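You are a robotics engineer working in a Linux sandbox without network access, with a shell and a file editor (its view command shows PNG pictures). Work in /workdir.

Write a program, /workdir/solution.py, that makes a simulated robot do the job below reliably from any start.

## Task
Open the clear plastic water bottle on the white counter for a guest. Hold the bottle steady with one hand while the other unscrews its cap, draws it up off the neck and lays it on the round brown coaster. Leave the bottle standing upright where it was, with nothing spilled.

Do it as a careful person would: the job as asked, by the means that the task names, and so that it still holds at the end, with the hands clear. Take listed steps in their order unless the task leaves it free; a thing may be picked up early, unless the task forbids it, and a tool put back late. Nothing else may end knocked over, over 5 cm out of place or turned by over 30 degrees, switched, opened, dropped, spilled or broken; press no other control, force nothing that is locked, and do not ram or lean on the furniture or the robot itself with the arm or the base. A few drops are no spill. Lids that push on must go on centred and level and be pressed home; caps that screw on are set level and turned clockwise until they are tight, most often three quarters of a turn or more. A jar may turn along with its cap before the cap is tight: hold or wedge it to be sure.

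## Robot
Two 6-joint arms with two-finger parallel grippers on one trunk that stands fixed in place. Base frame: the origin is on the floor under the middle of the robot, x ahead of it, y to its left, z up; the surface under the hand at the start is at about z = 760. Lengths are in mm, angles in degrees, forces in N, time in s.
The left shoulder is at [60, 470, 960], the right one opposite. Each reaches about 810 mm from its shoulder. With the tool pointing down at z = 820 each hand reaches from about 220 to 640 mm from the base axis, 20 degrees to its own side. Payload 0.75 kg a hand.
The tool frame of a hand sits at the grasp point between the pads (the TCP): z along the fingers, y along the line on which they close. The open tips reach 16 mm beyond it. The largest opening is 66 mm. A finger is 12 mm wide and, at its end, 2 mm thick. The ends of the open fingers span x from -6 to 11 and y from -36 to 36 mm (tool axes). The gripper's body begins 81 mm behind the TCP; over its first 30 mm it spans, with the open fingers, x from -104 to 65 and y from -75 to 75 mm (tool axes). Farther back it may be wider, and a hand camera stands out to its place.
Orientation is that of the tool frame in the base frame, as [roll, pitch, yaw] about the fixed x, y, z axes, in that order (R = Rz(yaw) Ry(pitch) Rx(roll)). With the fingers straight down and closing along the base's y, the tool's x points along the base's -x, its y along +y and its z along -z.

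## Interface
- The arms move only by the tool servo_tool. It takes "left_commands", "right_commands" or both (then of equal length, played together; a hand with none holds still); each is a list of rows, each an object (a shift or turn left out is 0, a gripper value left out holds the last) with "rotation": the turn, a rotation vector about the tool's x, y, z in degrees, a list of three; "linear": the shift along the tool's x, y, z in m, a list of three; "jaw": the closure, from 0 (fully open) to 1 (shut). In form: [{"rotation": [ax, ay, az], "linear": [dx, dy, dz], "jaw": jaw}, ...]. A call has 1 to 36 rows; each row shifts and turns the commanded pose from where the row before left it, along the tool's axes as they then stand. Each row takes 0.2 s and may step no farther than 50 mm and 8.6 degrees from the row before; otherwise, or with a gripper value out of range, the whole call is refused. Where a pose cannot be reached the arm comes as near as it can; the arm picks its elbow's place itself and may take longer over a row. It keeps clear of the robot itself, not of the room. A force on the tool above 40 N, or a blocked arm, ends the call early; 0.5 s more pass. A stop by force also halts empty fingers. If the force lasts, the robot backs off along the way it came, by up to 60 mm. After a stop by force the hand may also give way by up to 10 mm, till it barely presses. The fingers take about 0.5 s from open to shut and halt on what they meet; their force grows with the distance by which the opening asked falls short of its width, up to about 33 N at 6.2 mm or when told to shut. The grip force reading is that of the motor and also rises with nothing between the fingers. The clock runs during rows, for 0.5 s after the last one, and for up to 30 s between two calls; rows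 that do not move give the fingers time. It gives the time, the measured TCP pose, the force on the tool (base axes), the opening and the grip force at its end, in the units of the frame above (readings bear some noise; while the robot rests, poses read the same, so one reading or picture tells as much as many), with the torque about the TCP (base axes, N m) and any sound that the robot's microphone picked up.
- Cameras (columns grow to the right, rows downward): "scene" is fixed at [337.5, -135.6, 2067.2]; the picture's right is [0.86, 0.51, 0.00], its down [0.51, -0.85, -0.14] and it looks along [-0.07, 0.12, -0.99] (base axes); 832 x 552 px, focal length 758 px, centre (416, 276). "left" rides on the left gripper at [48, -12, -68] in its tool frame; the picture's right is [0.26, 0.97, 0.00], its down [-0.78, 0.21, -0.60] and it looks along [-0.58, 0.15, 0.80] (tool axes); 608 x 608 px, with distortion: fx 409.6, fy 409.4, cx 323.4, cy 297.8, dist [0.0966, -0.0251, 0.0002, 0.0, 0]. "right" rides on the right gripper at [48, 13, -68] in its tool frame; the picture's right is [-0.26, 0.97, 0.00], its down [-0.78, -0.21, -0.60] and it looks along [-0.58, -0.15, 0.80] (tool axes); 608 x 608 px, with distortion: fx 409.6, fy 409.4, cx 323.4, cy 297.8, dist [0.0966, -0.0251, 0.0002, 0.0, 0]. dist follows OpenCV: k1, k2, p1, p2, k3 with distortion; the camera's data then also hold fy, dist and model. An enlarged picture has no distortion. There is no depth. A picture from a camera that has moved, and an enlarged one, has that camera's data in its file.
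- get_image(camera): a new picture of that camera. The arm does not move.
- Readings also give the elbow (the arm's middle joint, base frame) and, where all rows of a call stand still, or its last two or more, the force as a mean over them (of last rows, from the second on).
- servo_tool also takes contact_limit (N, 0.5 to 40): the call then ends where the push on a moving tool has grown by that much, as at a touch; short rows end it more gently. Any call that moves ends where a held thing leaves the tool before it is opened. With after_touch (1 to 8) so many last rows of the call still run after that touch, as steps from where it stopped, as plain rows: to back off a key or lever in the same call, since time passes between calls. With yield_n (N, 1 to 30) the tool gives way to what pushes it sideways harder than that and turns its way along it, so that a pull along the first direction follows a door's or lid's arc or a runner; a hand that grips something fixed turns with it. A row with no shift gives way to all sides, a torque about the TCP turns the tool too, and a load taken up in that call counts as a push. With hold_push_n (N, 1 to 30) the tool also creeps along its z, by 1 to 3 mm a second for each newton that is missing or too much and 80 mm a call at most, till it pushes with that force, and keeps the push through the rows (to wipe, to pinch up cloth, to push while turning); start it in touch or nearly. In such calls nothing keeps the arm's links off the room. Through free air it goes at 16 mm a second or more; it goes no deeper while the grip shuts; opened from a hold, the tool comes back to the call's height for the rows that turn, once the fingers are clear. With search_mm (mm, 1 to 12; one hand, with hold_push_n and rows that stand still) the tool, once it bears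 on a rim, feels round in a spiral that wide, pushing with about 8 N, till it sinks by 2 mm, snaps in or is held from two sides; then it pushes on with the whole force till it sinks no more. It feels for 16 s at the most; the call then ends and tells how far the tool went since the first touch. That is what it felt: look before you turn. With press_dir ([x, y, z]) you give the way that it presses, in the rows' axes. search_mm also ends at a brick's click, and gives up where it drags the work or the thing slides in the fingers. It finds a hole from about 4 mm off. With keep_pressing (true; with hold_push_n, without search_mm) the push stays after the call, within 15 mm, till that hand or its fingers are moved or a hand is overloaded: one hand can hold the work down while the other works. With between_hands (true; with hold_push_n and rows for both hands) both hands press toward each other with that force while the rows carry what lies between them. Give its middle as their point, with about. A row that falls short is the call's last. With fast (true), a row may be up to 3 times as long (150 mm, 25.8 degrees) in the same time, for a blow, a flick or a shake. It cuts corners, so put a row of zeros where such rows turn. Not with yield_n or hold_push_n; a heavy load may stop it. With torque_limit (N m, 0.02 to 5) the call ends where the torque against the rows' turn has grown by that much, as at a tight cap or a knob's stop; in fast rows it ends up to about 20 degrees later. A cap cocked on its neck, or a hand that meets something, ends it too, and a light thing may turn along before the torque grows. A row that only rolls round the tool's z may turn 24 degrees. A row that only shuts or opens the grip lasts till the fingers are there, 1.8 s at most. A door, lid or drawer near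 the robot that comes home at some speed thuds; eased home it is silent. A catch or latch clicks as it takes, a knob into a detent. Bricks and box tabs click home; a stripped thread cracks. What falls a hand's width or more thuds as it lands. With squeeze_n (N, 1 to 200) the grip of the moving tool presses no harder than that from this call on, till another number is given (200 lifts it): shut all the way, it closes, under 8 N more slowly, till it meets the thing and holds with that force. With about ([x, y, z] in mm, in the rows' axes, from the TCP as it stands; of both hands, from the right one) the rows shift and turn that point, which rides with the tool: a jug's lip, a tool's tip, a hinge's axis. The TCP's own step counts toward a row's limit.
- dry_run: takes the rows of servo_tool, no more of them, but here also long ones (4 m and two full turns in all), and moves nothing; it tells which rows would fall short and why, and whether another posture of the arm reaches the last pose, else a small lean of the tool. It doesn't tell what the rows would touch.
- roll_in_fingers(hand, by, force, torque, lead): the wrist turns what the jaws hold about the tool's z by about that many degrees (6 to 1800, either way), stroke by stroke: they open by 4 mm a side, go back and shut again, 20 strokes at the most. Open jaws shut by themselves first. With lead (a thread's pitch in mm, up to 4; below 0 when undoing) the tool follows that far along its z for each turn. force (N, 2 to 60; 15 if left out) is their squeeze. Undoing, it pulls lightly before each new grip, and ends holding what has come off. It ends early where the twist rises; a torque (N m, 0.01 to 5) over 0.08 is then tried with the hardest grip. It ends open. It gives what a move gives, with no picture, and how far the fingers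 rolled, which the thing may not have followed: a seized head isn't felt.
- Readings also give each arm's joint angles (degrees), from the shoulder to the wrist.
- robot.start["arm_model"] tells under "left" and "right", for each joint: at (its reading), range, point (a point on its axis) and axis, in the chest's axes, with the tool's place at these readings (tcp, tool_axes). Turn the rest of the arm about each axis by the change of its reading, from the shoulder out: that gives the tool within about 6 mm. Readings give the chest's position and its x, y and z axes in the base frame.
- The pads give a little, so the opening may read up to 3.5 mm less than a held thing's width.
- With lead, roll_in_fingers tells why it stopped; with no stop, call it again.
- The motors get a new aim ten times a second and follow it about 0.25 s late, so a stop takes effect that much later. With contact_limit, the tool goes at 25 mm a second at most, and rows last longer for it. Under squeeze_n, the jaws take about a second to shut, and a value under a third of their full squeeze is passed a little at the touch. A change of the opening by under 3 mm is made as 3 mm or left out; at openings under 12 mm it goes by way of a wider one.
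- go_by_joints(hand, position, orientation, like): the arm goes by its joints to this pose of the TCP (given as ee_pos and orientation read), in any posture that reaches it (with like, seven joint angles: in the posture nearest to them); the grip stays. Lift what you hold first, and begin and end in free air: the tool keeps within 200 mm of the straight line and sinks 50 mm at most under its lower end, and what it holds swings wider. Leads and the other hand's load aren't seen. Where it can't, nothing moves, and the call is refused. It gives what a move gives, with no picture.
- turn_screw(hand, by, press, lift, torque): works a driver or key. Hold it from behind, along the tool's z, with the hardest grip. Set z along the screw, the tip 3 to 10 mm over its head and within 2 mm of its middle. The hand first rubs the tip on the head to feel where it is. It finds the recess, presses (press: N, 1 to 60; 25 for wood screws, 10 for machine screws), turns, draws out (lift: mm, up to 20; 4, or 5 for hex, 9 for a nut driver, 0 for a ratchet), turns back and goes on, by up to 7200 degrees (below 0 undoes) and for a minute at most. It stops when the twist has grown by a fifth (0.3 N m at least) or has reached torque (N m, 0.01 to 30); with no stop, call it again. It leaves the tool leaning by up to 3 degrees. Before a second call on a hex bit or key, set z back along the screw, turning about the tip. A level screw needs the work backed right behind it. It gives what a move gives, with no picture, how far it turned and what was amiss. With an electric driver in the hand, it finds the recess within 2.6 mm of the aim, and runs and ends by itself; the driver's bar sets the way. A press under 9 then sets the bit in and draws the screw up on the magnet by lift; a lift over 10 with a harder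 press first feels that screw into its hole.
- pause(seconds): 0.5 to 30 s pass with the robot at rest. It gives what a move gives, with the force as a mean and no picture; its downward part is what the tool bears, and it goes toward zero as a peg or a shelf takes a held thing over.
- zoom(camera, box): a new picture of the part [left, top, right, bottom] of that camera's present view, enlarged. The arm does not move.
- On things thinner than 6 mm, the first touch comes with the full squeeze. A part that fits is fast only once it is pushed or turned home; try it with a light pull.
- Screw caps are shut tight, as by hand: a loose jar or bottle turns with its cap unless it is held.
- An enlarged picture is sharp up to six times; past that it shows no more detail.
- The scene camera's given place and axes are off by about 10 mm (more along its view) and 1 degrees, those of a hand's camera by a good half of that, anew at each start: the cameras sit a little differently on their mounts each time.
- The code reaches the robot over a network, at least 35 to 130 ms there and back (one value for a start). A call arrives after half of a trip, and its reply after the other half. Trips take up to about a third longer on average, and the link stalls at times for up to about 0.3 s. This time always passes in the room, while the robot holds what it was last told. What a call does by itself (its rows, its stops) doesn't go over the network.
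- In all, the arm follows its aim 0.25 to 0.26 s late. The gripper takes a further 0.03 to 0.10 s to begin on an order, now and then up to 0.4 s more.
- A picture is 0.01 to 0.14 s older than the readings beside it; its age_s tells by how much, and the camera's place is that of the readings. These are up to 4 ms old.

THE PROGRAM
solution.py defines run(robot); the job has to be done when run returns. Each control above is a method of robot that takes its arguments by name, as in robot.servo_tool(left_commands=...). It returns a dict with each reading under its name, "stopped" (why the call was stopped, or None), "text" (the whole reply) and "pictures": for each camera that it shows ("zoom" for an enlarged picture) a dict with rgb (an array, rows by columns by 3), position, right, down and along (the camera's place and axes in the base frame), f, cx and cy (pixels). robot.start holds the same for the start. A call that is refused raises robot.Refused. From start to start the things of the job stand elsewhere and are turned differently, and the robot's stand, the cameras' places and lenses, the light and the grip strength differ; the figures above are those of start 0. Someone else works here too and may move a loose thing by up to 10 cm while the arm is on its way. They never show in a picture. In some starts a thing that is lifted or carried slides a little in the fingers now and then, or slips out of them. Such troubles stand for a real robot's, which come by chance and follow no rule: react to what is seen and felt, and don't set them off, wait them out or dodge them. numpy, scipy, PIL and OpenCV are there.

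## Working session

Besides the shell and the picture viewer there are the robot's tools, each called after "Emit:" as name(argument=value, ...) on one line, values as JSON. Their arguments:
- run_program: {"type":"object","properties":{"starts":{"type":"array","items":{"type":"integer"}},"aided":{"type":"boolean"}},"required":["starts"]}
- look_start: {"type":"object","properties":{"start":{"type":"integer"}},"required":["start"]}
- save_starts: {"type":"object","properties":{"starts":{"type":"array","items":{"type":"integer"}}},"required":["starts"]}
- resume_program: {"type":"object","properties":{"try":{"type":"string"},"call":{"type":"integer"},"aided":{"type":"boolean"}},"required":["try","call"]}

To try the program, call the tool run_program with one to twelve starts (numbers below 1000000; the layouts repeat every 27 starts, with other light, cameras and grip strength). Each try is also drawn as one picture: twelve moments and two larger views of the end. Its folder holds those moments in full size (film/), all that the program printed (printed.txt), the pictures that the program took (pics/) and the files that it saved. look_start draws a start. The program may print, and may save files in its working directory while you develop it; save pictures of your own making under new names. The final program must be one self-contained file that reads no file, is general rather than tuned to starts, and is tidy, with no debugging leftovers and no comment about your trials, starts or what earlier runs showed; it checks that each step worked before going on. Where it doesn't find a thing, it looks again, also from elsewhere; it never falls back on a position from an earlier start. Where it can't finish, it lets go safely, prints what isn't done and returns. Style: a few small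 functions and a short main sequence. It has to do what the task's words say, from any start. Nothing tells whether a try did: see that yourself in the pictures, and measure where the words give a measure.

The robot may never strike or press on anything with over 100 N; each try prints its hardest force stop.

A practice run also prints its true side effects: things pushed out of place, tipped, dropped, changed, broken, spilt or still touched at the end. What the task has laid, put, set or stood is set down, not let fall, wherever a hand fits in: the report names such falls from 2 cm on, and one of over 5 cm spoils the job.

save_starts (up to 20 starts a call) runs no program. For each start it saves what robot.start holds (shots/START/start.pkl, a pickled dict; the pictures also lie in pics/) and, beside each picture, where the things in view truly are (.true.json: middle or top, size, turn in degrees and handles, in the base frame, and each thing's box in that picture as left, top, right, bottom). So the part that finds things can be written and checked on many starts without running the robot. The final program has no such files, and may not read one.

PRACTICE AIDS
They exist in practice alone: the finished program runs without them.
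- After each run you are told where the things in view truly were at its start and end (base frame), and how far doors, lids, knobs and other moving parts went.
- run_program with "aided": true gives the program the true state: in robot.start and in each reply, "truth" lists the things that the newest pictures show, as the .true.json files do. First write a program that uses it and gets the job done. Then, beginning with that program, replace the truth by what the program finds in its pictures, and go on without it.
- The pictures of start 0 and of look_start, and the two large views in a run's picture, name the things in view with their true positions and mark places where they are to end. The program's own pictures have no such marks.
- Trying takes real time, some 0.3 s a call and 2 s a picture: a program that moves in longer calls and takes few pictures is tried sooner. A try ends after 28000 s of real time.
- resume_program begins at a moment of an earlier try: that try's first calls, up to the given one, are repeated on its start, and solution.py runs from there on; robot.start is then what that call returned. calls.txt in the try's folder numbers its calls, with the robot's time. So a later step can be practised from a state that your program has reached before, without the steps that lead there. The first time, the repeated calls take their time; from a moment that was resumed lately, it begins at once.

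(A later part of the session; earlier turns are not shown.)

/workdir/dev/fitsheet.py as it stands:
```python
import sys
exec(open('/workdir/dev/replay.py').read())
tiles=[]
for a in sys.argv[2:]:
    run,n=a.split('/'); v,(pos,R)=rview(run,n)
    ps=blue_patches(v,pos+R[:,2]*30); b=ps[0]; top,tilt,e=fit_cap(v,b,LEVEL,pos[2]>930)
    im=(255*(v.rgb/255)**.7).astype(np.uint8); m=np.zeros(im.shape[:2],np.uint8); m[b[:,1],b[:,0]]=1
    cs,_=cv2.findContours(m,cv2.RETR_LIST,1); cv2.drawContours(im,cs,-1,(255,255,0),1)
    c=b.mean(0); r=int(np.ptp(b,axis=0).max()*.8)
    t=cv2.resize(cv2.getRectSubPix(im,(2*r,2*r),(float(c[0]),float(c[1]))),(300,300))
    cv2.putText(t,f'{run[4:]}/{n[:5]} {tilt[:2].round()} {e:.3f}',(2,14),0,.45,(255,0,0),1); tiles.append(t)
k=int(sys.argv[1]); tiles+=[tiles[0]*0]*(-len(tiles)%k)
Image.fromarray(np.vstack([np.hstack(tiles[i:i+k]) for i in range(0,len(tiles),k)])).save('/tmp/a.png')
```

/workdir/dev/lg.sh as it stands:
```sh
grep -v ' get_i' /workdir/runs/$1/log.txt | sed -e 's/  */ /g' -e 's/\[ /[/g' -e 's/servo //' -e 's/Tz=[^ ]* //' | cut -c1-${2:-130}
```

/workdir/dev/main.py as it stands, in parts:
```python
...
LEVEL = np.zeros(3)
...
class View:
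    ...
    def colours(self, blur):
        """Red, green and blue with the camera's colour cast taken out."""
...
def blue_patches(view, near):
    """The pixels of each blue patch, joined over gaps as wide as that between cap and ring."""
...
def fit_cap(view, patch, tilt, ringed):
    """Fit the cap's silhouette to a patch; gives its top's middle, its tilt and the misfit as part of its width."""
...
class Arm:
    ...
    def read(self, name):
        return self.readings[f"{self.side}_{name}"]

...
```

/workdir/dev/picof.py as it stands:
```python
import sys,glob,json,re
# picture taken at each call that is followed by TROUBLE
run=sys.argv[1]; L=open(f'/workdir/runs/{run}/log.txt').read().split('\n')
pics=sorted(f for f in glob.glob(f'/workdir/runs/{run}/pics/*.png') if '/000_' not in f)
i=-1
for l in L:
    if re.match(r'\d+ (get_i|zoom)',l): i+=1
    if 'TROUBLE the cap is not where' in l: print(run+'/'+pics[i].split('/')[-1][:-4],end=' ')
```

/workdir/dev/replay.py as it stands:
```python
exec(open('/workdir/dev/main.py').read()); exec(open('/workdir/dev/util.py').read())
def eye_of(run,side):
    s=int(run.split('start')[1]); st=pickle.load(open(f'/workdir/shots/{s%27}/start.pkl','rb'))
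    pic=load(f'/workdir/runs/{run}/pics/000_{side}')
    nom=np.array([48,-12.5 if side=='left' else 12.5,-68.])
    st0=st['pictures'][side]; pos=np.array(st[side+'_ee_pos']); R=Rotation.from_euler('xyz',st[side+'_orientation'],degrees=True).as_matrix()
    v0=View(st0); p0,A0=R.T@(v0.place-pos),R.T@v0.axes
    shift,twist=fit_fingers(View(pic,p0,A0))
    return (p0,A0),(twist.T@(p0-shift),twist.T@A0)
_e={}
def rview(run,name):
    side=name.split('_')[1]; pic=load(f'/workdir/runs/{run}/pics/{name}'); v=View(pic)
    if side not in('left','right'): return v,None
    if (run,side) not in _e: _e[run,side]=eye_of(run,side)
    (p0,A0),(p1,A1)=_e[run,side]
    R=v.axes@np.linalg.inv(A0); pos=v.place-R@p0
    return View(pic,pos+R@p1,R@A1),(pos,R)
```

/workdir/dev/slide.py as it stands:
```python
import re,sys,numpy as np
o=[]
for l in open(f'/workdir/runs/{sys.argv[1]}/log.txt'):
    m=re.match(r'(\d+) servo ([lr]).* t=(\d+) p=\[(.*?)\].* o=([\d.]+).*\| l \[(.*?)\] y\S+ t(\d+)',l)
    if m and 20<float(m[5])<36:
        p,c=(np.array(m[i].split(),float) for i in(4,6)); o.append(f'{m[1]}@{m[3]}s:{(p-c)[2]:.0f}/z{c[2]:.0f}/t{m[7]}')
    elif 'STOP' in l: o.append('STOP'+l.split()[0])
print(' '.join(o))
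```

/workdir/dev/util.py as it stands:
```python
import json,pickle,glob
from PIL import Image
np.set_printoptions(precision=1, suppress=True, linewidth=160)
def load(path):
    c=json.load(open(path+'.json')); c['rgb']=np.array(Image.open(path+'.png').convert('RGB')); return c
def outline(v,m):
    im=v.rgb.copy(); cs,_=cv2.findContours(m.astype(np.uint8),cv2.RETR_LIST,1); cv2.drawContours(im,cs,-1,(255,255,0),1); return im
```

View /tmp/a.png

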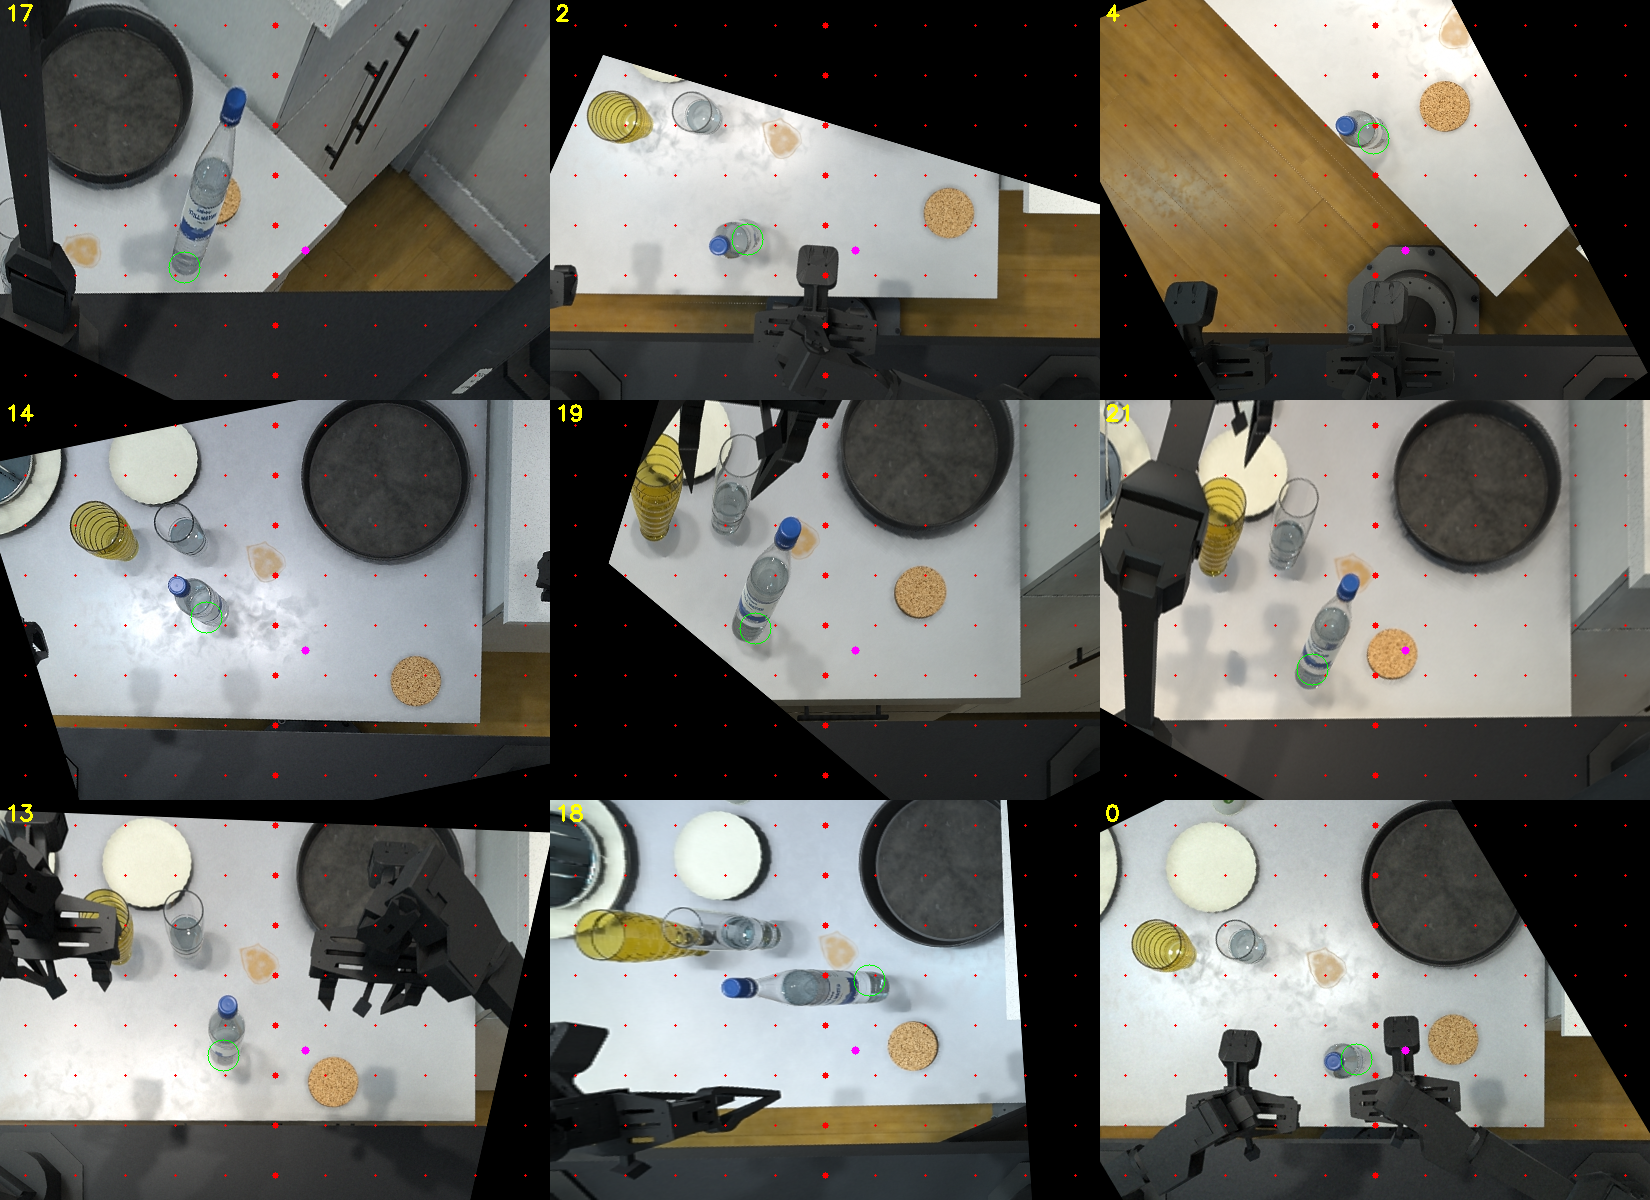

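```bash
cd /workdir && cat > dev/pulls.py <<'E'
import re,sys,numpy as np
for run in sys.argv[1:]:
    last=None; o=[]
    for l in open(f'/workdir/runs/{run}/log.txt'):
        m=re.match(r'(\d+) servo ([lr])x(\d+).* t=(\d+) p=\[(.*?)\] F=\[(.*?)\].* o=([\d.]+)',l)
        if not m: continue
        p=np.array(m[5].split(),float); w=re.search(r'\| w \[(.*?)\]',l); c=re.search(r'\| l \[(.*?)\]',l)
        if 'hold_push' in l and last is not None:
            o.append(f"{m[1]}:{int(m[3])/5}s {p[2]-last[2]:+.1f}(w{w[1].split()[2] if w else ''} l{c[1].split()[2] if c else ''}{' STOP' if 'STOP' in l else ''})")
        last=p
    print(run,' '.join(o))
E
python3 dev/pulls.py 012_start15 013_start0 013_start1 013_start2 013_start3 013_start17; for r in 012_start15 013_start0 013_start1 013_start2 013_start3 013_start17; do echo $r; python3 dev/slide.py $r; done
```

```text
012_start15 37:3.0s +1.1(w868 l972) 47:3.0s +0.1(w867 l972) 57:3.0s +0.5(w867 l973) 65:3.0s +31.0(w867 l1011) 66:1.4s +17.3(w867 l1028) 74:2.0s -14.3(w867 l777) 75:1.0s -2.8(w867 l774) 76:1.0s +0.0(w867 l774)
013_start0 33:3.0s +0.1(w867 l971) 45:3.0s -0.1(w867 l972) 55:3.0s +1.7(w869 l975) 65:3.0s +18.0(w867 l998) 66:1.4s +11.1(w867 l1009) 189:2.0s -15.3(w866 l767) 190:1.0s -0.3(w866 l767)
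013_start1 35:3.0s +0.1(w867 l971) 49:3.0s +1.0(w868 l973 STOP) 94:3.0s +2.5(w869 l975 STOP) 137:3.0s +33.9(w867 l1014) 138:1.4s +19.3(w867 l1034) 146:2.0s -13.6(w867 l778) 147:1.0s -4.8(w867 l773) 148:1.0s +0.0(w867 l773)
013_start2 116:3.0s +0.4(w867 l971) 126:3.0s +0.6(w867 l972) 136:3.0s +0.2(w867 l973) 144:3.0s +32.7(w867 l1008) 145:1.4s +19.7(w867 l1028) 153:2.0s -10.8(w867 l778) 154:1.0s -0.4(w867 l778)
013_start3 37:3.0s +1.8(w868 l973) 49:3.0s +2.2(w868 l974) 59:3.0s +1.5(w868 l974) 69:3.0s +10.3(w867 l991) 70:1.4s +7.5(w867 l998) 79:2.0s -10.1(w867 l778) 80:1.0s -3.5(w867 l774) 81:1.0s -0.1(w867 l774)
013_start17 40:3.0s +1.0(w867 l971) 48:3.0s +0.4(w867 l972) 56:3.0s +0.3(w867 l973) 68:3.0s +38.6(w867 l1012) 69:1.4s +27.1(w867 l1039) 74:2.0s -14.8(w867 l774) 75:1.0s -1.6(w867 l772)
012_start15
35@36s:16/z970/t0 36@40s:21/z971/t1 37@44s:22/z972/t2 45@54s:16/z971/t2 46@59s:21/z972/t1 47@63s:21/z972/t2 55@74s:17/z972/t2 56@79s:22/z973/t1 57@82s:23/z973/t2 63@91s:15/z973/t2 64@96s:20/z980/t1 65@100s:20/z1011/t1 66@102s:20/z1028/t1 68@105s:13/z1024/t7 69@107s:13/z895/t4 71@109s:13/z838/t6 73@110s:13/z791/t6 74@113s:13/z777/t6 75@114s:13/z774/t6 76@116s:13/z774/t6
013_start0
31@33s:18/z970/t0 32@38s:8/z971/t1 33@42s:8/z971/t1 43@55s:18/z971/t1 44@60s:8/z972/t2 45@64s:8/z972/t2 53@75s:17/z972/t2 54@80s:6/z973/t2 55@84s:6/z975/t1 63@95s:19/z973/t1 64@100s:8/z980/t2 65@104s:8/z998/t2 66@106s:8/z1009/t3 68@107s:8/z1033/t3 69@111s:19/z1033/t7 70@113s:18/z890/t6 72@114s:16/z840/t7 76@117s:17/z1008/t9 77@118s:18/z1030/t7 78@120s:17/z891/t5 80@121s:16/z840/t6 84@124s:24/z1001/t10 85@125s:24/z1024/t8 86@127s:24/z884/t7 88@128s:24/z831/t9 92@130s:24/z1002/t10 93@132s:25/z1023/t8 STOP94 115@160s:17/z767/t180 116@162s:18/z810/t179 118@165s:18/z1016/t178 119@166s:20/z1032/t178 120@168s:23/z880/t179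 122@169s:22/z834/t178 126@172s:27/z998/t176 127@173s:28/z1020/t178 128@175s:27/z880/t179 130@176s:27/z830/t178 STOP134 150@196s:16/z767/t180 151@198s:18/z809/t178 153@200s:19/z1016/t177 154@201s:20/z1031/t177 155@203s:19/z884/t179 157@205s:19/z838/t177 161@207s:19/z1006/t176 162@208s:20/z1028/t178 163@210s:20/z889/t178 165@212s:19/z838/t177 169@214s:19/z1007/t175 170@215s:20/z1029/t178 171@218s:19/z886/t178 173@219s:18/z840/t178 177@222s:20/z1005/t176 178@222s:19/z1029/t177 179@224s:20/z890/t178 181@226s:18/z837/t177 185@228s:22/z1002/t175 186@232s:13/z1042/t176 187@234s:14/z888/t178 188@235s:16/z782/t180 189@238s:15/z767/t180 190@239s:15/z767/t180
013_start1
33@32s:15/z970/t1 34@36s:15/z971/t2 35@40s:15/z971/t2 47@54s:17/z971/t2 48@59s:17/z972/t2 49@62s:17/z973/t3 92@112s:14/z972/t1 93@116s:14/z973/t1 94@120s:14/z975/t1 135@166s:16/z973/t0 136@171s:16/z981/t3 137@175s:16/z1014/t3 138@177s:16/z1034/t3 140@180s:16/z1016/t6 141@181s:15/z897/t3 143@182s:15/z837/t5 145@184s:15/z791/t4 146@186s:15/z778/t4 147@188s:15/z773/t3 148@189s:15/z773/t3
013_start2
114@140s:9/z970/t1 115@145s:19/z971/t0 116@148s:19/z971/t0 124@160s:10/z971/t0 125@164s:20/z972/t0 126@168s:21/z972/t0 134@179s:9/z972/t1 135@183s:20/z972/t0 136@187s:20/z973/t0 142@196s:9/z972/t0 143@200s:20/z975/t1 144@204s:20/z1008/t1 145@206s:19/z1028/t1 147@210s:10/z1047/t19 148@212s:13/z880/t20 150@213s:14/z826/t22 152@215s:14/z789/t22 153@217s:14/z778/t22 154@219s:14/z778/t22
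013_start3
35@35s:20/z970/t0 36@40s:10/z971/t1 37@43s:10/z973/t0 47@56s:18/z971/t1 48@61s:8/z972/t0 49@64s:8/z974/t1 57@75s:20/z972/t1 58@80s:10/z973/t1 59@84s:10/z974/t3 67@94s:20/z973/t2 68@99s:10/z980/t1 69@103s:9/z991/t3 70@104s:10/z998/t4 72@106s:9/z1031/t4 73@110s:21/z1036/t8 74@112s:19/z887/t7 76@113s:22/z832/t7 78@114s:23/z787/t8 79@117s:22/z778/t7 80@118s:22/z774/t7 81@120s:22/z774/t7
013_start17
38@40s:4/z970/t0 39@44s:14/z971/t1 40@48s:16/z971/t1 46@57s:4/z971/t1 47@61s:14/z972/t1 48@65s:15/z972/t1 54@74s:4/z972/t1 55@78s:15/z973/t1 56@82s:15/z973/t1 66@95s:3/z973/t1 67@99s:14/z974/t1 68@103s:15/z1012/t2 69@105s:15/z1039/t1 71@109s:7/z1035/t20 72@111s:9/z882/t20 73@112s:11/z788/t22 74@115s:10/z774/t22 75@116s:10/z772/t21
```

```bash
cd /workdir && python3 dev/picof.py 013_start2; python3 dev/picof.py 013_start4; python3 dev/picof.py 013_start0; python3 dev/picof.py 013_start17; echo; cat runs/013_start2/printed.txt runs/013_start4/printed.txt; python3 dev/fitsheet.py 5 $(python3 dev/picof.py 013_start2) $(python3 dev/picof.py 013_start4)
```

```text
013_start2/020_right 013_start2/056_right 013_start2/086_right 013_start4/038_right 013_start4/092_right 013_start4/140_right 013_start4/185_right 013_start4/230_right 013_start4/278_right 013_start0/229_right 013_start0/240_right 013_start0/251_right 013_start0/262_right 
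[17] trouble: the cap is not where it was seen before
[48] trouble: the cap is not where it was seen before
[73] trouble: the cap is not where it was seen before
Done: the bottle is open and its cap lies on the coaster.
[2] trouble: the loose cap is out of reach
[34] trouble: the cap is not where it was seen before
[80] trouble: the cap is not where it was seen before
[122] trouble: the cap is not where it was seen before
[162] trouble: the cap is not where it was seen before
[204] trouble: the cap is not where it was seen before
[248] trouble: the cap is not where it was seen before
Not done: the cap is not on the coaster, as the cap is not where it was seen before.
```

View /tmp/a.png

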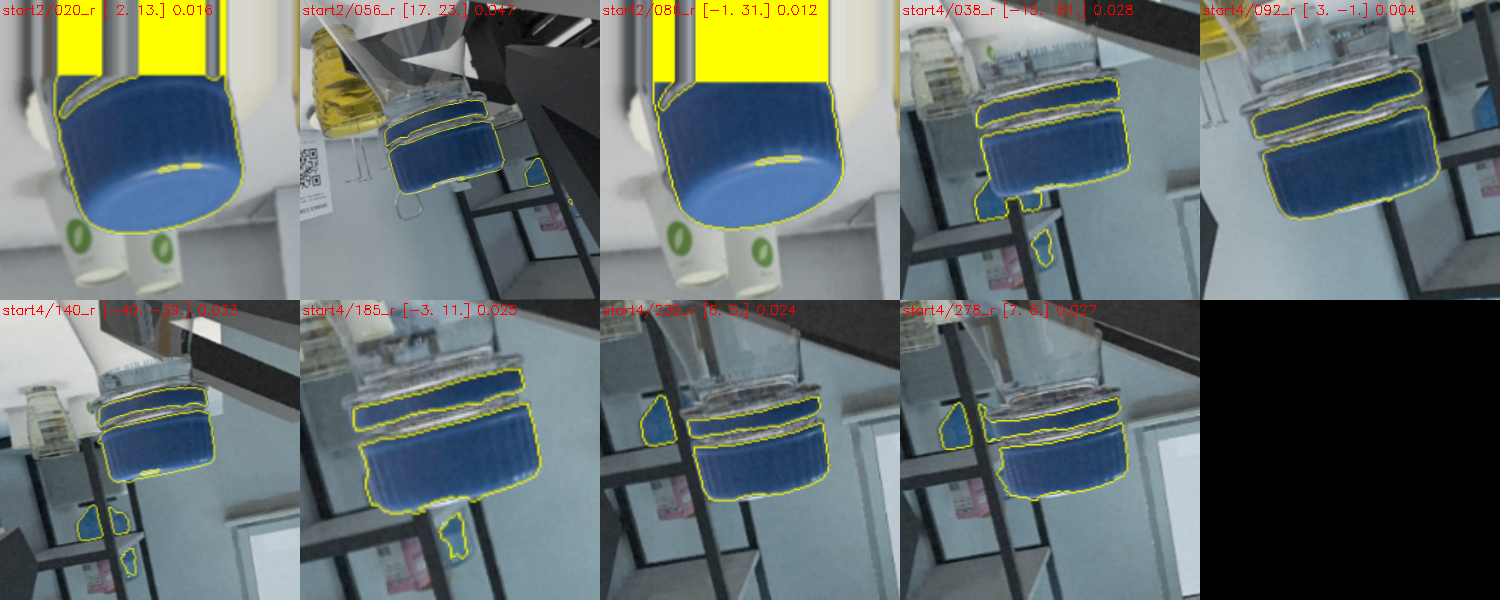

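```bash
cd /workdir && cat > /tmp/t.py <<'E'
exec(open('/workdir/dev/replay.py').read())
import matplotlib; matplotlib.use('Agg'); import matplotlib.cm as cm
tiles=[]
for a in '013_start2/056_right 013_start4/038_right 013_start4/140_right 013_start4/185_right 013_start4/278_right'.split():
    run,n=a.split('/'); v,(pos,R)=rview(run,n)
    p=blue_patches(v,pos+R[:,2]*30)[0]
    r,g,b=v.colours(0.8); hue=(g-r)/np.maximum(b-r,1)
    m=np.zeros(r.shape,bool); m[p[:,1],p[:,0]]=1
    print(a,np.percentile(hue[m],[5,25,50,75,95]).round(2).tolist())
    im=(cm.jet(hue/0.7)[...,:3]*255).astype(np.uint8); im[~m]=0
    c=p.mean(0); rr=int(np.ptp(p,axis=0).max()*.8)
    tiles.append(cv2.resize(cv2.getRectSubPix(im,(2*rr,2*rr),(float(c[0]),float(c[1]))),(300,300)))
Image.fromarray(np.hstack(tiles)).save('/tmp/a.png')
E
python3 /tmp/t.py
```

```text
Traceback (most recent call last):
  File "/tmp/t.py", line 2, in <module>
    import matplotlib; matplotlib.use('Agg'); import matplotlib.cm as cm
    ^^^^^^^^^^^^^^^^^
ModuleNotFoundError: No module named 'matplotlib'
```

View /tmp/a.png

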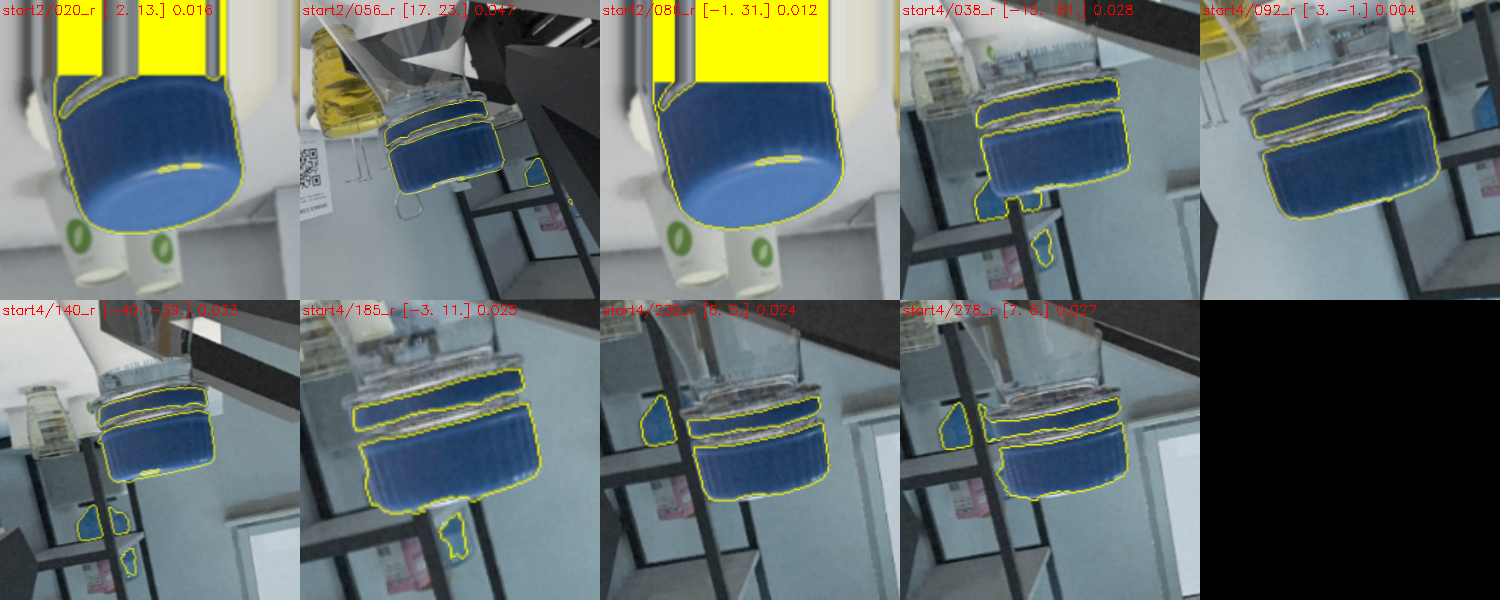

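```bash
cd /workdir && sed -i '/matplotlib/d; s/(cm.jet(hue\/0.7)\[...,:3\]\*255).astype(np.uint8)/cv2.applyColorMap(np.clip(hue\/0.7*255,0,255).astype(np.uint8),cv2.COLORMAP_JET)[...,::-1].copy()/' /tmp/t.py && python3 /tmp/t.py
```

```text
013_start2/056_right [0.29, 0.34, 0.36, 0.38, 0.47]
013_start4/038_right [0.28, 0.33, 0.37, 0.4, 0.49]
013_start4/140_right [0.27, 0.33, 0.37, 0.4, 0.49]
013_start4/185_right [0.28, 0.33, 0.37, 0.39, 0.44]
013_start4/278_right [0.3, 0.34, 0.37, 0.4, 0.49]
```

View /tmp/a.png

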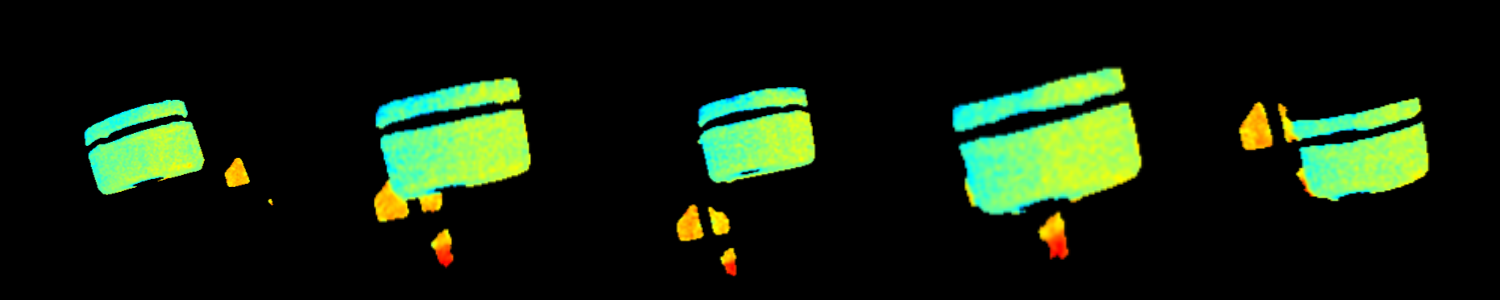

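```bash
cd /workdir && sh dev/lg.sh 013_start4 150 | grep -B12 TROUBLE | sed -n '20,36p'; cat > /tmp/t.py <<'E'
exec(open('/workdir/dev/replay.py').read())
def patches2(view, near):
    r, g, b = view.colours(0.8)
    blue = (b - r > 0.22 * (b + 30)) & (b - g > 0.14 * (b + 30))
    hue = cv2.blur(g - r, (3,3)) / np.maximum(cv2.blur(b - r,(3,3)), 1)
    out=[]
    for p in blue_patches(view,near)[:1]:
        m=np.zeros(r.shape,bool); m[p[:,1],p[:,0]]=1
        m2=m&(hue<np.median(hue[m])+0.06)
        m2=cv2.morphologyEx(m2.astype(np.uint8),cv2.MORPH_OPEN,np.ones((3,3)))
        _, labels, stats, _ = cv2.connectedComponentsWithStats(m2)
        m2=(m2>0)&(stats[:,4]>0.05*len(p))[labels]
        out+=[p,np.argwhere(m2)[:,::-1]]
    return out
import time
for run in ['013_start4','013_start2','013_start17','013_start3','013_start1']:
    res=[]
    for f in sorted(glob.glob(f'runs/{run}/pics/*_[lr]*.png')):
        n=f.split('/')[-1][:-4]
        if n.startswith('000'): continue
        v,(pos,R)=rview(run,n)
        if not 900<pos[2]<1045: continue
        ps=patches2(v,pos+R[:,2]*40)
        if len(ps)<2 or len(ps[1])<1500: continue
        t=time.time(); a,b=(fit_cap(v,p,LEVEL,True) for p in ps)
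        res.append((a[2],b[2],np.linalg.norm(a[0]-b[0])))
        if max(a[2],b[2])>0.008 or res[-1][2]>1: print(run,n,f'{a[2]:.4f} {b[2]:.4f}',a[0],b[0],a[1][:2],b[1][:2])
    res=np.array(res); print(run,len(res),np.median(res,0).round(4).tolist(),time.time()-t)
E
python3 /tmp/t.py
```

```text
32 rx11 t=28 p=[539.3 -37.8 983.8] F=[9 8 -7] o=66.0 g=0.0 | w [573 3 867] y80 t0 | l [573 3 970] y80 t0 right hand out of reach, approached as far as
33 rx8 t=29 p=[537.8 -36.6 983.4] F=[7 6 -6] o=66.0 g=0.1 | w [573 3 867] y80 t0 | l [573 3 970] y80 t0 right hand out of reach, approached as far as 
 # fit_cap ([561.1 -18.2 982.6], [-23.4 -42.9 0. ], 0.0364)
 # fit_cap ([1049.4 180.6 1245.8], [1.6 0.6 0. ], 0.018)
 # TROUBLE the cap is not where it was seen before
--
70 rx3 t=70 p=[560.7 -22.2 970.2] F=[9 9 -9] o=66.0 g=0.1 | w [571 6 867] y88 t1 | l [570 5 970] y88 t1 right hand out of reach, approached as far as 
 # fit_cap ([582.1 -6.7 982.4], [2.8 1.6 0. ], 0.00244)
72 rx3 t=71 p=[560.7 -22.4 970.2] F=[9 9 -9] o=66.0 g=0.1 | w [571 6 867] y88 t1 | l [570 4 970] y88 t1 right hand out of reach, approached as far as 
 # fit_cap ([581.6 -6.9 982.2], [2.1 2.2 0. ], 0.00234)
74 rx3 t=72 p=[560.7 -22.7 970. ] F=[8 8 -8] o=66.0 g=0.0 | w [571 6 867] y88 t1 | l [570 4 970] y88 t1 right hand out of reach, approached as far as 
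 # fit_cap ([581.9 -6.9 982.3], [1.6 2.5 0. ], 0.00383)
76 rx4 t=73 p=[549.4 -12.6 1003.8] F=[-11 -13 3] o=66.0 g=0.0 | w [571 6 867] y89 t0 | l [571 6 970] y89 t0 
77 rx6 t=75 p=[564. -25.8 977.9] F=[-12 -12 3] o=66.0 g=0.0 | w [571 6 867] y89 t0 | l [571 6 970] y89 t0 
 # fit_cap ([563.7 -12.1 977. ], [7.7 -5.2 0. ], 0.00878)
79 rx6 t=77 p=[561.4 -11.2 977. ] F=[-12 -12 3] o=66.0 g=0.0 | w [571 6 867] y88 t1 | l [571 5 970] y88 t1 
 # fit_cap ([549.3 -10.5 978.4], [14.6 2.7 0. ], 0.0378)
013_start4 008_right 0.0060 0.0060 [591.9   0.8 981.8] [592.8   1.7 981.6] [3.6 0.6] [3.5 0.9]
013_start4 016_left 0.0049 0.0095 [566.1  -4.8 982.6] [568.3  -9.  986.7] [-0.   0.6] [6.1 0.3]
013_start4 018_left 0.0029 0.0077 [567.   -3.9 982.4] [571.   -8.  994.6] [5.5 1.8] [ 0.5 -0.4]
013_start4 020_left 0.0030 0.0129 [568.1  -4.2 982.9] [ 613.3  -44.  1076.1] [9.9 5. ] [ 0.8 30.1]
013_start4 032_right 0.0061 0.0064 [587.   -0.  988.1] [587.7   1.1 987.9] [4.6 0.7] [4.1 0.9]
013_start4 038_right 0.0285 0.0075 [603.3  -7.2 983.6] [586.7  -8.7 980.2] [-15.4  60.7] [ 2.4 -0.6]
013_start4 062_left 0.0055 0.0078 [565.9  -4.1 982.7] [568.   -7.9 986.7] [0.6 0.5] [ 6.7 -0.1]
013_start4 064_left 0.0028 0.0090 [567.4  -3.5 983.5] [570.1  -6.3 993.6] [7.8 3.6] [-0.4 -1.5]
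013_start4 066_left 0.0039 0.0083 [566.5  -0.4 981.3] [569.9  -4.  990. ] [7.3 2.6] [ 0.9 -0.8]
013_start4 069_left 0.0048 0.0072 [566.1  -0.1 980.8] [568.4  -3.6 985.6] [5.7 1.1] [7.7 0.5]
013_start4 071_left 0.0041 0.0069 [566.7  -0.1 981.6] [568.7  -3.  986.1] [4.  1.1] [ 5.9 -0. ]
013_start4 089_right 0.0088 0.0026 [564.7 -11.6 975.7] [582.9  -7.8 976.5] [ 7.6 -5.2] [2.  1.9]
013_start4 108_right 0.0058 0.0056 [590.5   5.5 982.3] [592.3   7.4 981.8] [3.7 0.7] [3.3 1.2]
013_start4 116_left 0.0051 0.0104 [564.7  -0.4 982.2] [567.   -4.6 986.4] [0.  0.6] [6.3 0.2]
013_start4 118_left 0.0030 0.0129 [565.3   0.2 982.3] [ 590.   -17.8 1038.2] [5.3 1.4] [ 1.1 24.5]
013_start4 120_left 0.0026 0.0165 [566.1   0.5 983.1] [ 572.8   -5.7 1001.5] [9.  4.1] [-5.7  0.7]
013_start4 122_left 0.0035 0.0069 [565.5   2.6 981.1] [567.2  -0.  985.2] [7.  2.1] [7.1 0.4]
013_start4 126_right 0.0061 0.0057 [586.8   3.5 980.5] [587.8   4.3 980.3] [ 3.7 -0.2] [3.6 0.1]
013_start4 128_right 0.0060 0.0060 [587.4   4.2 980.6] [588.5   5.1 980.4] [ 2.9 -0.2] [2.8 0.2]
013_start4 130_right 0.0056 0.0053 [586.4   3.3 980.7] [587.4   4.  980.6] [ 3.5 -0.4] [ 3.4 -0. ]
013_start4 134_right 0.0050 0.0048 [587.3   4.9 983.9] [588.6   6.2 983.8] [ 4.8 -0.2] [4.6 0.3]
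013_start4 140_right 0.0330 0.0051 [541.5 -27.4 987. ] [584.9  -1.5 979.5] [-39.6 -38.5] [3.1 0.1]
013_start4 163_left 0.0052 0.0091 [564.3   2.4 982.2] [566.9  -2.  986.9] [0.8 0.5] [6.6 0.3]
013_start4 165_left 0.0019 0.0111 [565.6   2.4 982.7] [ 573.    -3.4 1000.9] [7.3 3.4] [-4.9  7.1]
013_start4 168_left 0.0038 0.0078 [565.7   3.1 981.3] [568.7  -0.7 989.2] [8.1 3. ] [ 3.6 -0.1]
013_start4 175_right 0.0060 0.0061 [588.9   3.1 983.6] [589.7   4.  983.5] [ 3.7 -0.1] [3.8 0.2]
013_start4 177_right 0.0071 0.0078 [587.    4.6 987.9] [588.6   7.  987.7] [ 4.7 -0. ] [ 4.1 -0. ]
013_start4 182_right 0.0049 0.0053 [581.    4.9 993.1] [581.3   6.3 993.1] [6.  0.9] [4.8 1.4]
013_start4 185_right 0.0253 0.0060 [591.7  -0.2 983.3] [586.1  -3.2 978.7] [-2.6 11.1] [3.1 0.5]
013_start4 207_left 0.0053 0.0094 [564.5   2.1 983.5] [566.3  -1.7 986.9] [-0.1  0.6] [7.1 0.3]
013_start4 209_left 0.0028 0.0136 [564.8   3.6 981.8] [569.4   0.2 995.9] [4.8 1.3] [-5.3 -0.2]
013_start4 211_left 0.0037 0.0137 [565.    6.6 983.1] [ 572.4   -0.9 1002.3] [4.1 1.5] [-5.1  1.6]
013_start4 213_left 0.0038 0.0070 [565.2   6.4 981.8] [566.8   4.1 986.3] [7.8 2.5] [ 6.4 -0.2]
013_start4 225_right 0.0057 0.0062 [586.   10.8 991.6] [586.5  12.  991.4] [5.2 0.2] [ 4.9 -0. ]
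013_start4 230_right 0.0237 0.0046 [565.3 -18.6 973.3] [587.6  -0.4 979.3] [6.  5.4] [1.6 0.8]
013_start4 253_left 0.0058 0.0103 [563.8   6.4 981.4] [567.    1.5 987.6] [5.  1.2] [7.2 0.7]
013_start4 255_left 0.0028 0.0122 [565.1   6.2 982.6] [ 600.1  -22.1 1057.2] [7.4 2.9] [ 1.  28.1]
013_start4 257_left 0.0020 0.0102 [565.5   8.2 983.3] [570.    4.  995.3] [10.4  3.6] [-2.5  0.9]
013_start4 259_left 0.0045 0.0061 [564.3   9.8 980.9] [566.    7.1 984.7] [6.9 1.8] [ 8.1 -0. ]
013_start4 261_left 0.0037 0.0067 [564.3   9.8 981.3] [565.9   7.7 985.2] [7.5 2.7] [6.4 0.5]
013_start4 266_right 0.0051 0.0056 [584.7   6.9 978.8] [585.5   7.5 978.8] [3.  0.3] [2.8 0.6]
013_start4 268_right 0.0062 0.0064 [585.8   8.7 984. ] [587.6  10.7 983.9] [ 4.8 -0.7] [4.3 0.1]
013_start4 271_right 0.0069 0.0083 [585.7  12.4 988.7] [586.6  13.9 988.4] [ 4.1 -0.3] [ 3.7 -0.4]
013_start4 273_right 0.0059 0.0055 [583.1  13.  991.7] [583.5  14.  991.4] [ 5.7 -0.3] [ 5.6 -0.6]
013_start4 278_right 0.0266 0.0032 [556.3 -22.7 971.7] [583.5   1.  978.8] [7.2 6. ] [-0.2  2.3]
013_start4 85 [0.0052, 0.006, 1.1696] 0.03369474411010742
013_start2 020_right 0.0155 0.0157 [388.1 146.8 974. ] [388.1 146.8 974. ] [ 2.1 13.5] [ 2.2 13.5]
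013_start2 049_right 0.0147 0.0147 [388.4 147.4 973.7] [388.4 147.4 973.7] [ 1.  12.9] [ 1.  12.9]
013_start2 086_right 0.0119 0.0119 [394.4 148.3 971.1] [394.4 148.3 971.1] [-1.2 31.2] [-1.2 31.2]
013_start2 116_right 0.0131 0.0134 [383.1 145.5 975.3] [383.1 145.5 975.3] [1.6 6.3] [1.6 6.3]
013_start2 39 [0.0036, 0.004, 0.0239] 0.03845667839050293
013_start17 017_left 0.0033 0.0046 [314.4 179.2 976.3] [315.1 178.9 978.5] [1.6 0.5] [-2.8  0.2]
013_start17 18 [0.0034, 0.0035, 0.0047] 0.5889840126037598
013_start3 092_right 0.0120 0.0119 [ 366.5 -340.3  896.1] [ 366.6 -340.4  896. ] [ 5.  12.1] [ 4.9 12.1]
013_start3 20 [0.0049, 0.0049, 0.005] 0.03734636306762695
013_start1 016_left 0.1035 0.1033 [465.4  22.2 893.1] [465.5  22.1 893.1] [1.4 2.9] [1.4 3. ]
013_start1 085_left 0.1028 0.1027 [459.8  20.  892.9] [459.8  20.  892.9] [-1.6  6.1] [-1.6  6.1]
013_start1 087_left 0.1007 0.1010 [469.9  12.  892.2] [470.6  11.5 892. ] [1.2 6.5] [1.3 6.6]
013_start1 137_left 0.1016 0.1014 [473.2   6.8 891.4] [473.4   6.7 891.3] [0.6 4.8] [0.6 4.8]
013_start1 167_right 0.0172 0.0170 [289.3 -79.7 905.5] [289.3 -79.7 905.5] [-1.   9.8] [-0.9  9.7]
013_start1 39 [0.0048, 0.0048, 0.0229] 0.027508258819580078
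```

```bash
cd /workdir && sh dev/lg.sh 013_start2 230 | sed -n '4,32p'; grep -h 'out of reach' runs/013_start4/log.txt | head -3 | cut -c100-500
```

```text
 # find_cap [380.6 161.1 976. ]
 # fit_rim ([424.2 -250. 744.8], 1)
 # find_coaster [424.2 -250. 744.8]
 # survey ([380.6 161.1 976. ], [424.2 -250. 744.8])
 # share_out (left, right)
3 go_by left t=4 p=[310.7 268.3 1084.9] F=[13 -5 -1] o=65.9 g=0.0 | w [372 156 866] y-178 t0 | l [372 156 970] y-178 t0 
 # plan_swing (60, [28.1 45.6 63.1 80.6 98.1])
4 rx15 t=8 p=[325.8 54.8 1036.8] F=[7 15 1] o=65.9 g=0.1 | w [372 156 866] y-178 t0 | l [372 156 970] y-178 t0 
 # fit_cap ([384.7 159.1 975.6], [-0.2 -0.8 0. ], 0.00621)
6 lx2 t=9 p=[322.9 243.3 1092.1] F=[-8 8 -2] o=65.9 g=0.0 | w [372 156 866] y-178 t0 | l [372 156 970] y-178 t0 
 # plan_swing (60, [27.7 45.2 62.7 80.2 97.7])
7 rx1 t=10 p=[329.8 50.4 1037.8] F=[9 18 0] o=65.9 g=0.1 | w [372 156 866] y-178 t0 | l [372 156 970] y-178 t0 
 # fit_cap ([384.3 157.7 976.1], [-0.7 -0.8 0. ], 0.00656)
9 lx5 t=12 p=[336.3 232.1 976.1] F=[3 0 9] o=65.9 g=0.1 | w [372 156 866] y-178 t0 | l [372 156 970] y-178 t0 
 # fit_cap ([374.3 155.1 980.2], [-1.1 0.6 0. ], 0.0021)
11 lx9 t=14 p=[348.6 189.1 927.3] F=[-6 7 6] o=65.9 g=0.0 | w [372 156 866] y-178 t0 | l [372 156 970] y-178 t0 
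 # fit_cap ([372.9 158.8 978.8], [-1. 1.7 0. ], 0.00354)
13 lx5 t=16 p=[371.7 158.8 925.9] F=[-7 6 7] o=65.9 g=0.1 | w [372 156 866] y-178 t0 | l [372 156 970] y-178 t0 
 # fit_cap ([373.2 157.7 978.7], [1.2 2.4 0. ], 0.00461)
15 lx2 jaw=1.00 t=17 p=[372.8 158.5 925.8] F=[-6 7 10] o=45.6 g=31.7 | w [372 156 867] y-178 t0 | l [372 156 970] y-178 t0 
 # plan_swing (60, [27.7 45.2 62.7 80.2 97.7])
16 rx6 t=19 p=[320.4 121.4 1031.8] F=[-4 -24 -3] o=65.9 g=0.0 | w [372 156 867] y-178 t0 | l [372 155 970] y-178 t0 
 # fit_cap ([389.6 146.4 971.9], [1.9 13.5 0. ], 0.0155)
 # TROUBLE the cap is not where it was seen before
18 rx2 jaw=0.00 t=20 p=[320.5 121.6 1032. ] F=[-4 -24 -4] o=65.9 g=0.0 | w [372 155 867] y-178 t0 | l [372 155 970] y-178 t0 
19 rx8 t=22 p=[265.2 101.5 1077.9] F=[3 27 3] o=65.9 g=0.1 | w [372 155 867] y-178 t0 | l [373 155 970] y-178 t0 
20 rx1 t=23 p=[265.5 99.7 1085.9] F=[2 0 -9] o=65.9 g=0.1 | w [372 155 867] y-178 t0 | l [373 155 970] y-178 t0 
21 go_by right t=25 p=[288.7 -18.5 1071.4] F=[-14 -28 -14] o=65.9 g=0.0 | w [372 155 867] y-178 t0 | l [373 155 970] y-178 t0 
22 lx2 jaw=0.00 t=27 p=[373. 157.7 926.1] F=[0 -1 2] o=65.7 g=0.1 | w [372 156 866] y-178 t0 | l [372 156 970] y-178 t0 

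t0 | l [572   3 970] y80 t0  right hand out of reach, approached as far as the arm can: row 3 (row 3: the arm can't take that pose from this posture; short by 12.0 mm and 5.0 degrees)
80 t0 | l [572   3 970] y80 t0  right hand out of reach, approached as far as the arm can: row 1 (row 1: the arm can't take that pose from this posture; short by 21.0 mm and 5.0 degrees)
```

```bash
cd /workdir && grep -h STOP runs/013_start*/log.txt | sed 's/  */ /g' | cut -c1-420; sh dev/lg.sh 013_start0 150 | grep -v fit_ | sed -n '/^94 /,/^116 /p'
```

```text
94 servo rx7 t=134 p=[ 315. -176.9 923.7] F=[2 2 2] Tz=-0.16 o=0.0 g=25.9 | w [331 33 867] y3 t1 | l [ 297 -188 766] y-33 t180 STOP stopped in row 7 (right hand): the held thing left the tool; the commanded pose is now the measured one heard: thud stopped in row 7 (right hand): the held thing left the tool; the commanded pose is now the measured one
134 servo rx8 t=180 p=[ 338.7 -169.4 1019.3] F=[1 3 1] Tz=-0.08 o=0.0 g=25.7 | w [331 32 866] y3 t0 | l [ 300 -190 766] y-35 t180 STOP stopped in row 8 (right hand): the held thing left the tool; the commanded pose is now the measured one heard: thud stopped in row 8 (right hand): the held thing left the tool; the commanded pose is now the measured one
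49 servo rx15 hold_push_n=2 t=62 p=[468. -5. 989.9] F=[-11 -10 -6] Tz=-0.19 o=30.5 g=29.4 | w [464 -5 868] y-22 t2 | l [468 -7 973] y122 t3 STOP stopped in row 14 (right hand): the force on the tool passed its limit at 40 N (the readings are from after the stop); the commanded pose is now the measured one stops so far: 1, the hardest at 40 N stopped in row 14 (right hand): the force on the tool passed its limit at 40
94 servo rx15 hold_push_n=2 t=120 p=[459.6 -4.5 989.3] F=[-9 -7 -5] Tz=-0.18 o=30.5 g=29.0 | w [459 -6 869] y-22 t1 | l [460 -6 975] y-162 t1 STOP stopped in row 14 (right hand): the force on the tool passed its limit at 40 N (the readings are from after the stop); the commanded pose is now the measured one stops so far: 2, the hardest at 40 N stopped in row 14 (right hand): the force on the tool passed its limit at 
94 rx7 t=134 p=[315. -176.9 923.7] F=[2 2 2] o=0.0 g=25.9 | w [331 33 867] y3 t1 | l [297 -188 766] y-33 t180 STOP stopped in row 7 (right hand): the 
 # TROUBLE the right arm was stopped (stopped in row 7 (right hand): the held thing left the tool; the commanded pose is now the measured one)
95 rx2 jaw=0.00 t=135 p=[315.1 -177. 923.7] F=[1 3 2] o=66.0 g=0.1 | w [331 33 867] y3 t1 | l [297 -188 766] y-33 t180 
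96 rx8 t=138 p=[279.6 -186.8 1008.1] F=[3 1 -10] o=66.0 g=0.1 | w [331 33 867] y3 t1 | l [297 -188 766] y-33 t180 
97 rx4 t=139 p=[280.2 -184.6 1091.5] F=[1 2 -9] o=66.0 g=0.0 | w [331 33 867] y3 t1 | l [297 -188 766] y-33 t180 
98 go_by right t=141 p=[275.4 -89.8 1073.5] F=[-11 -16 -10] o=66.0 g=0.1 | w [331 33 867] y3 t1 | l [297 -188 766] y-33 t180 
99 lx2 jaw=0.00 t=142 p=[326.4 36. 923.6] F=[-1 2 -3] o=66.0 g=0.0 | w [331 32 866] y3 t0 | l [297 -188 766] y-33 t180 
100 lx8 t=144 p=[303.9 99.5 955.5] F=[7 -9 -9] o=66.0 g=0.0 | w [331 32 866] y3 t0 | l [297 -188 766] y-33 t180 
101 lx6 t=146 p=[303. 101.4 1086.3] F=[0 0 -10] o=66.0 g=0.0 | w [331 32 866] y3 t0 | l [297 -188 766] y-33 t180 
102 go_by left t=149 p=[261. 130.7 1072.9] F=[-9 13 -9] o=66.0 g=0.0 | w [331 32 866] y3 t0 | l [297 -188 766] y-33 t180 
104 zoom scene | w [331 32 866] y3 t0 | l [297 -188 766] y-33 t180 4.97 times; it has an f, cx and cy of its own
 # find_cap [295.1 -176.7 776. ]
 # find_coaster [373.1 -155.5 734.3]
 # survey ([295.1 -176.7 776. ], [373.1 -155.5 734.3])
105 dry_r rx6 | w [331 32 866] y3 t0 | l [297 -188 766] y-33 t180 every row is in reach
 # way_down (21.3, 30)
106 rx7 t=152 p=[231.2 -199.8 1038.7] F=[4 12 6] o=66.0 g=0.1 | w [331 32 866] y3 t0 | l [297 -188 766] y-33 t180 
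107 rx6 t=154 p=[228.5 -205.2 906.6] F=[0 0 7] o=66.0 g=0.1 | w [331 32 866] y3 t0 | l [297 -188 766] y-33 t180 
109 rx5 t=155 p=[279.8 -192.1 817.4] F=[-6 -9 5] o=66.0 g=0.0 | w [331 32 866] y3 t0 | l [297 -188 766] y-33 t180 
111 rx5 t=157 p=[296.2 -175.6 784.1] F=[-7 -8 7] o=66.0 g=0.0 | w [331 32 866] y3 t0 | l [297 -188 766] y-33 t180 
113 rx6 t=159 p=[292.8 -179.5 784. ] F=[-7 -8 8] o=66.0 g=0.0 | w [331 32 866] y3 t0 | l [297 -188 766] y-33 t180 
115 rx2 jaw=1.00 t=160 p=[293.3 -179. 783.9] F=[-6 -9 6] o=29.9 g=33.2 | w [331 32 866] y3 t0 | l [298 -189 767] y-32 t180 
116 rx6 t=162 p=[267.8 -187.3 827.6] F=[8 10 -10] o=29.9 g=33.0 | w [331 32 866] y3 t0 | l [270 -196 810] y-32 t179 
```

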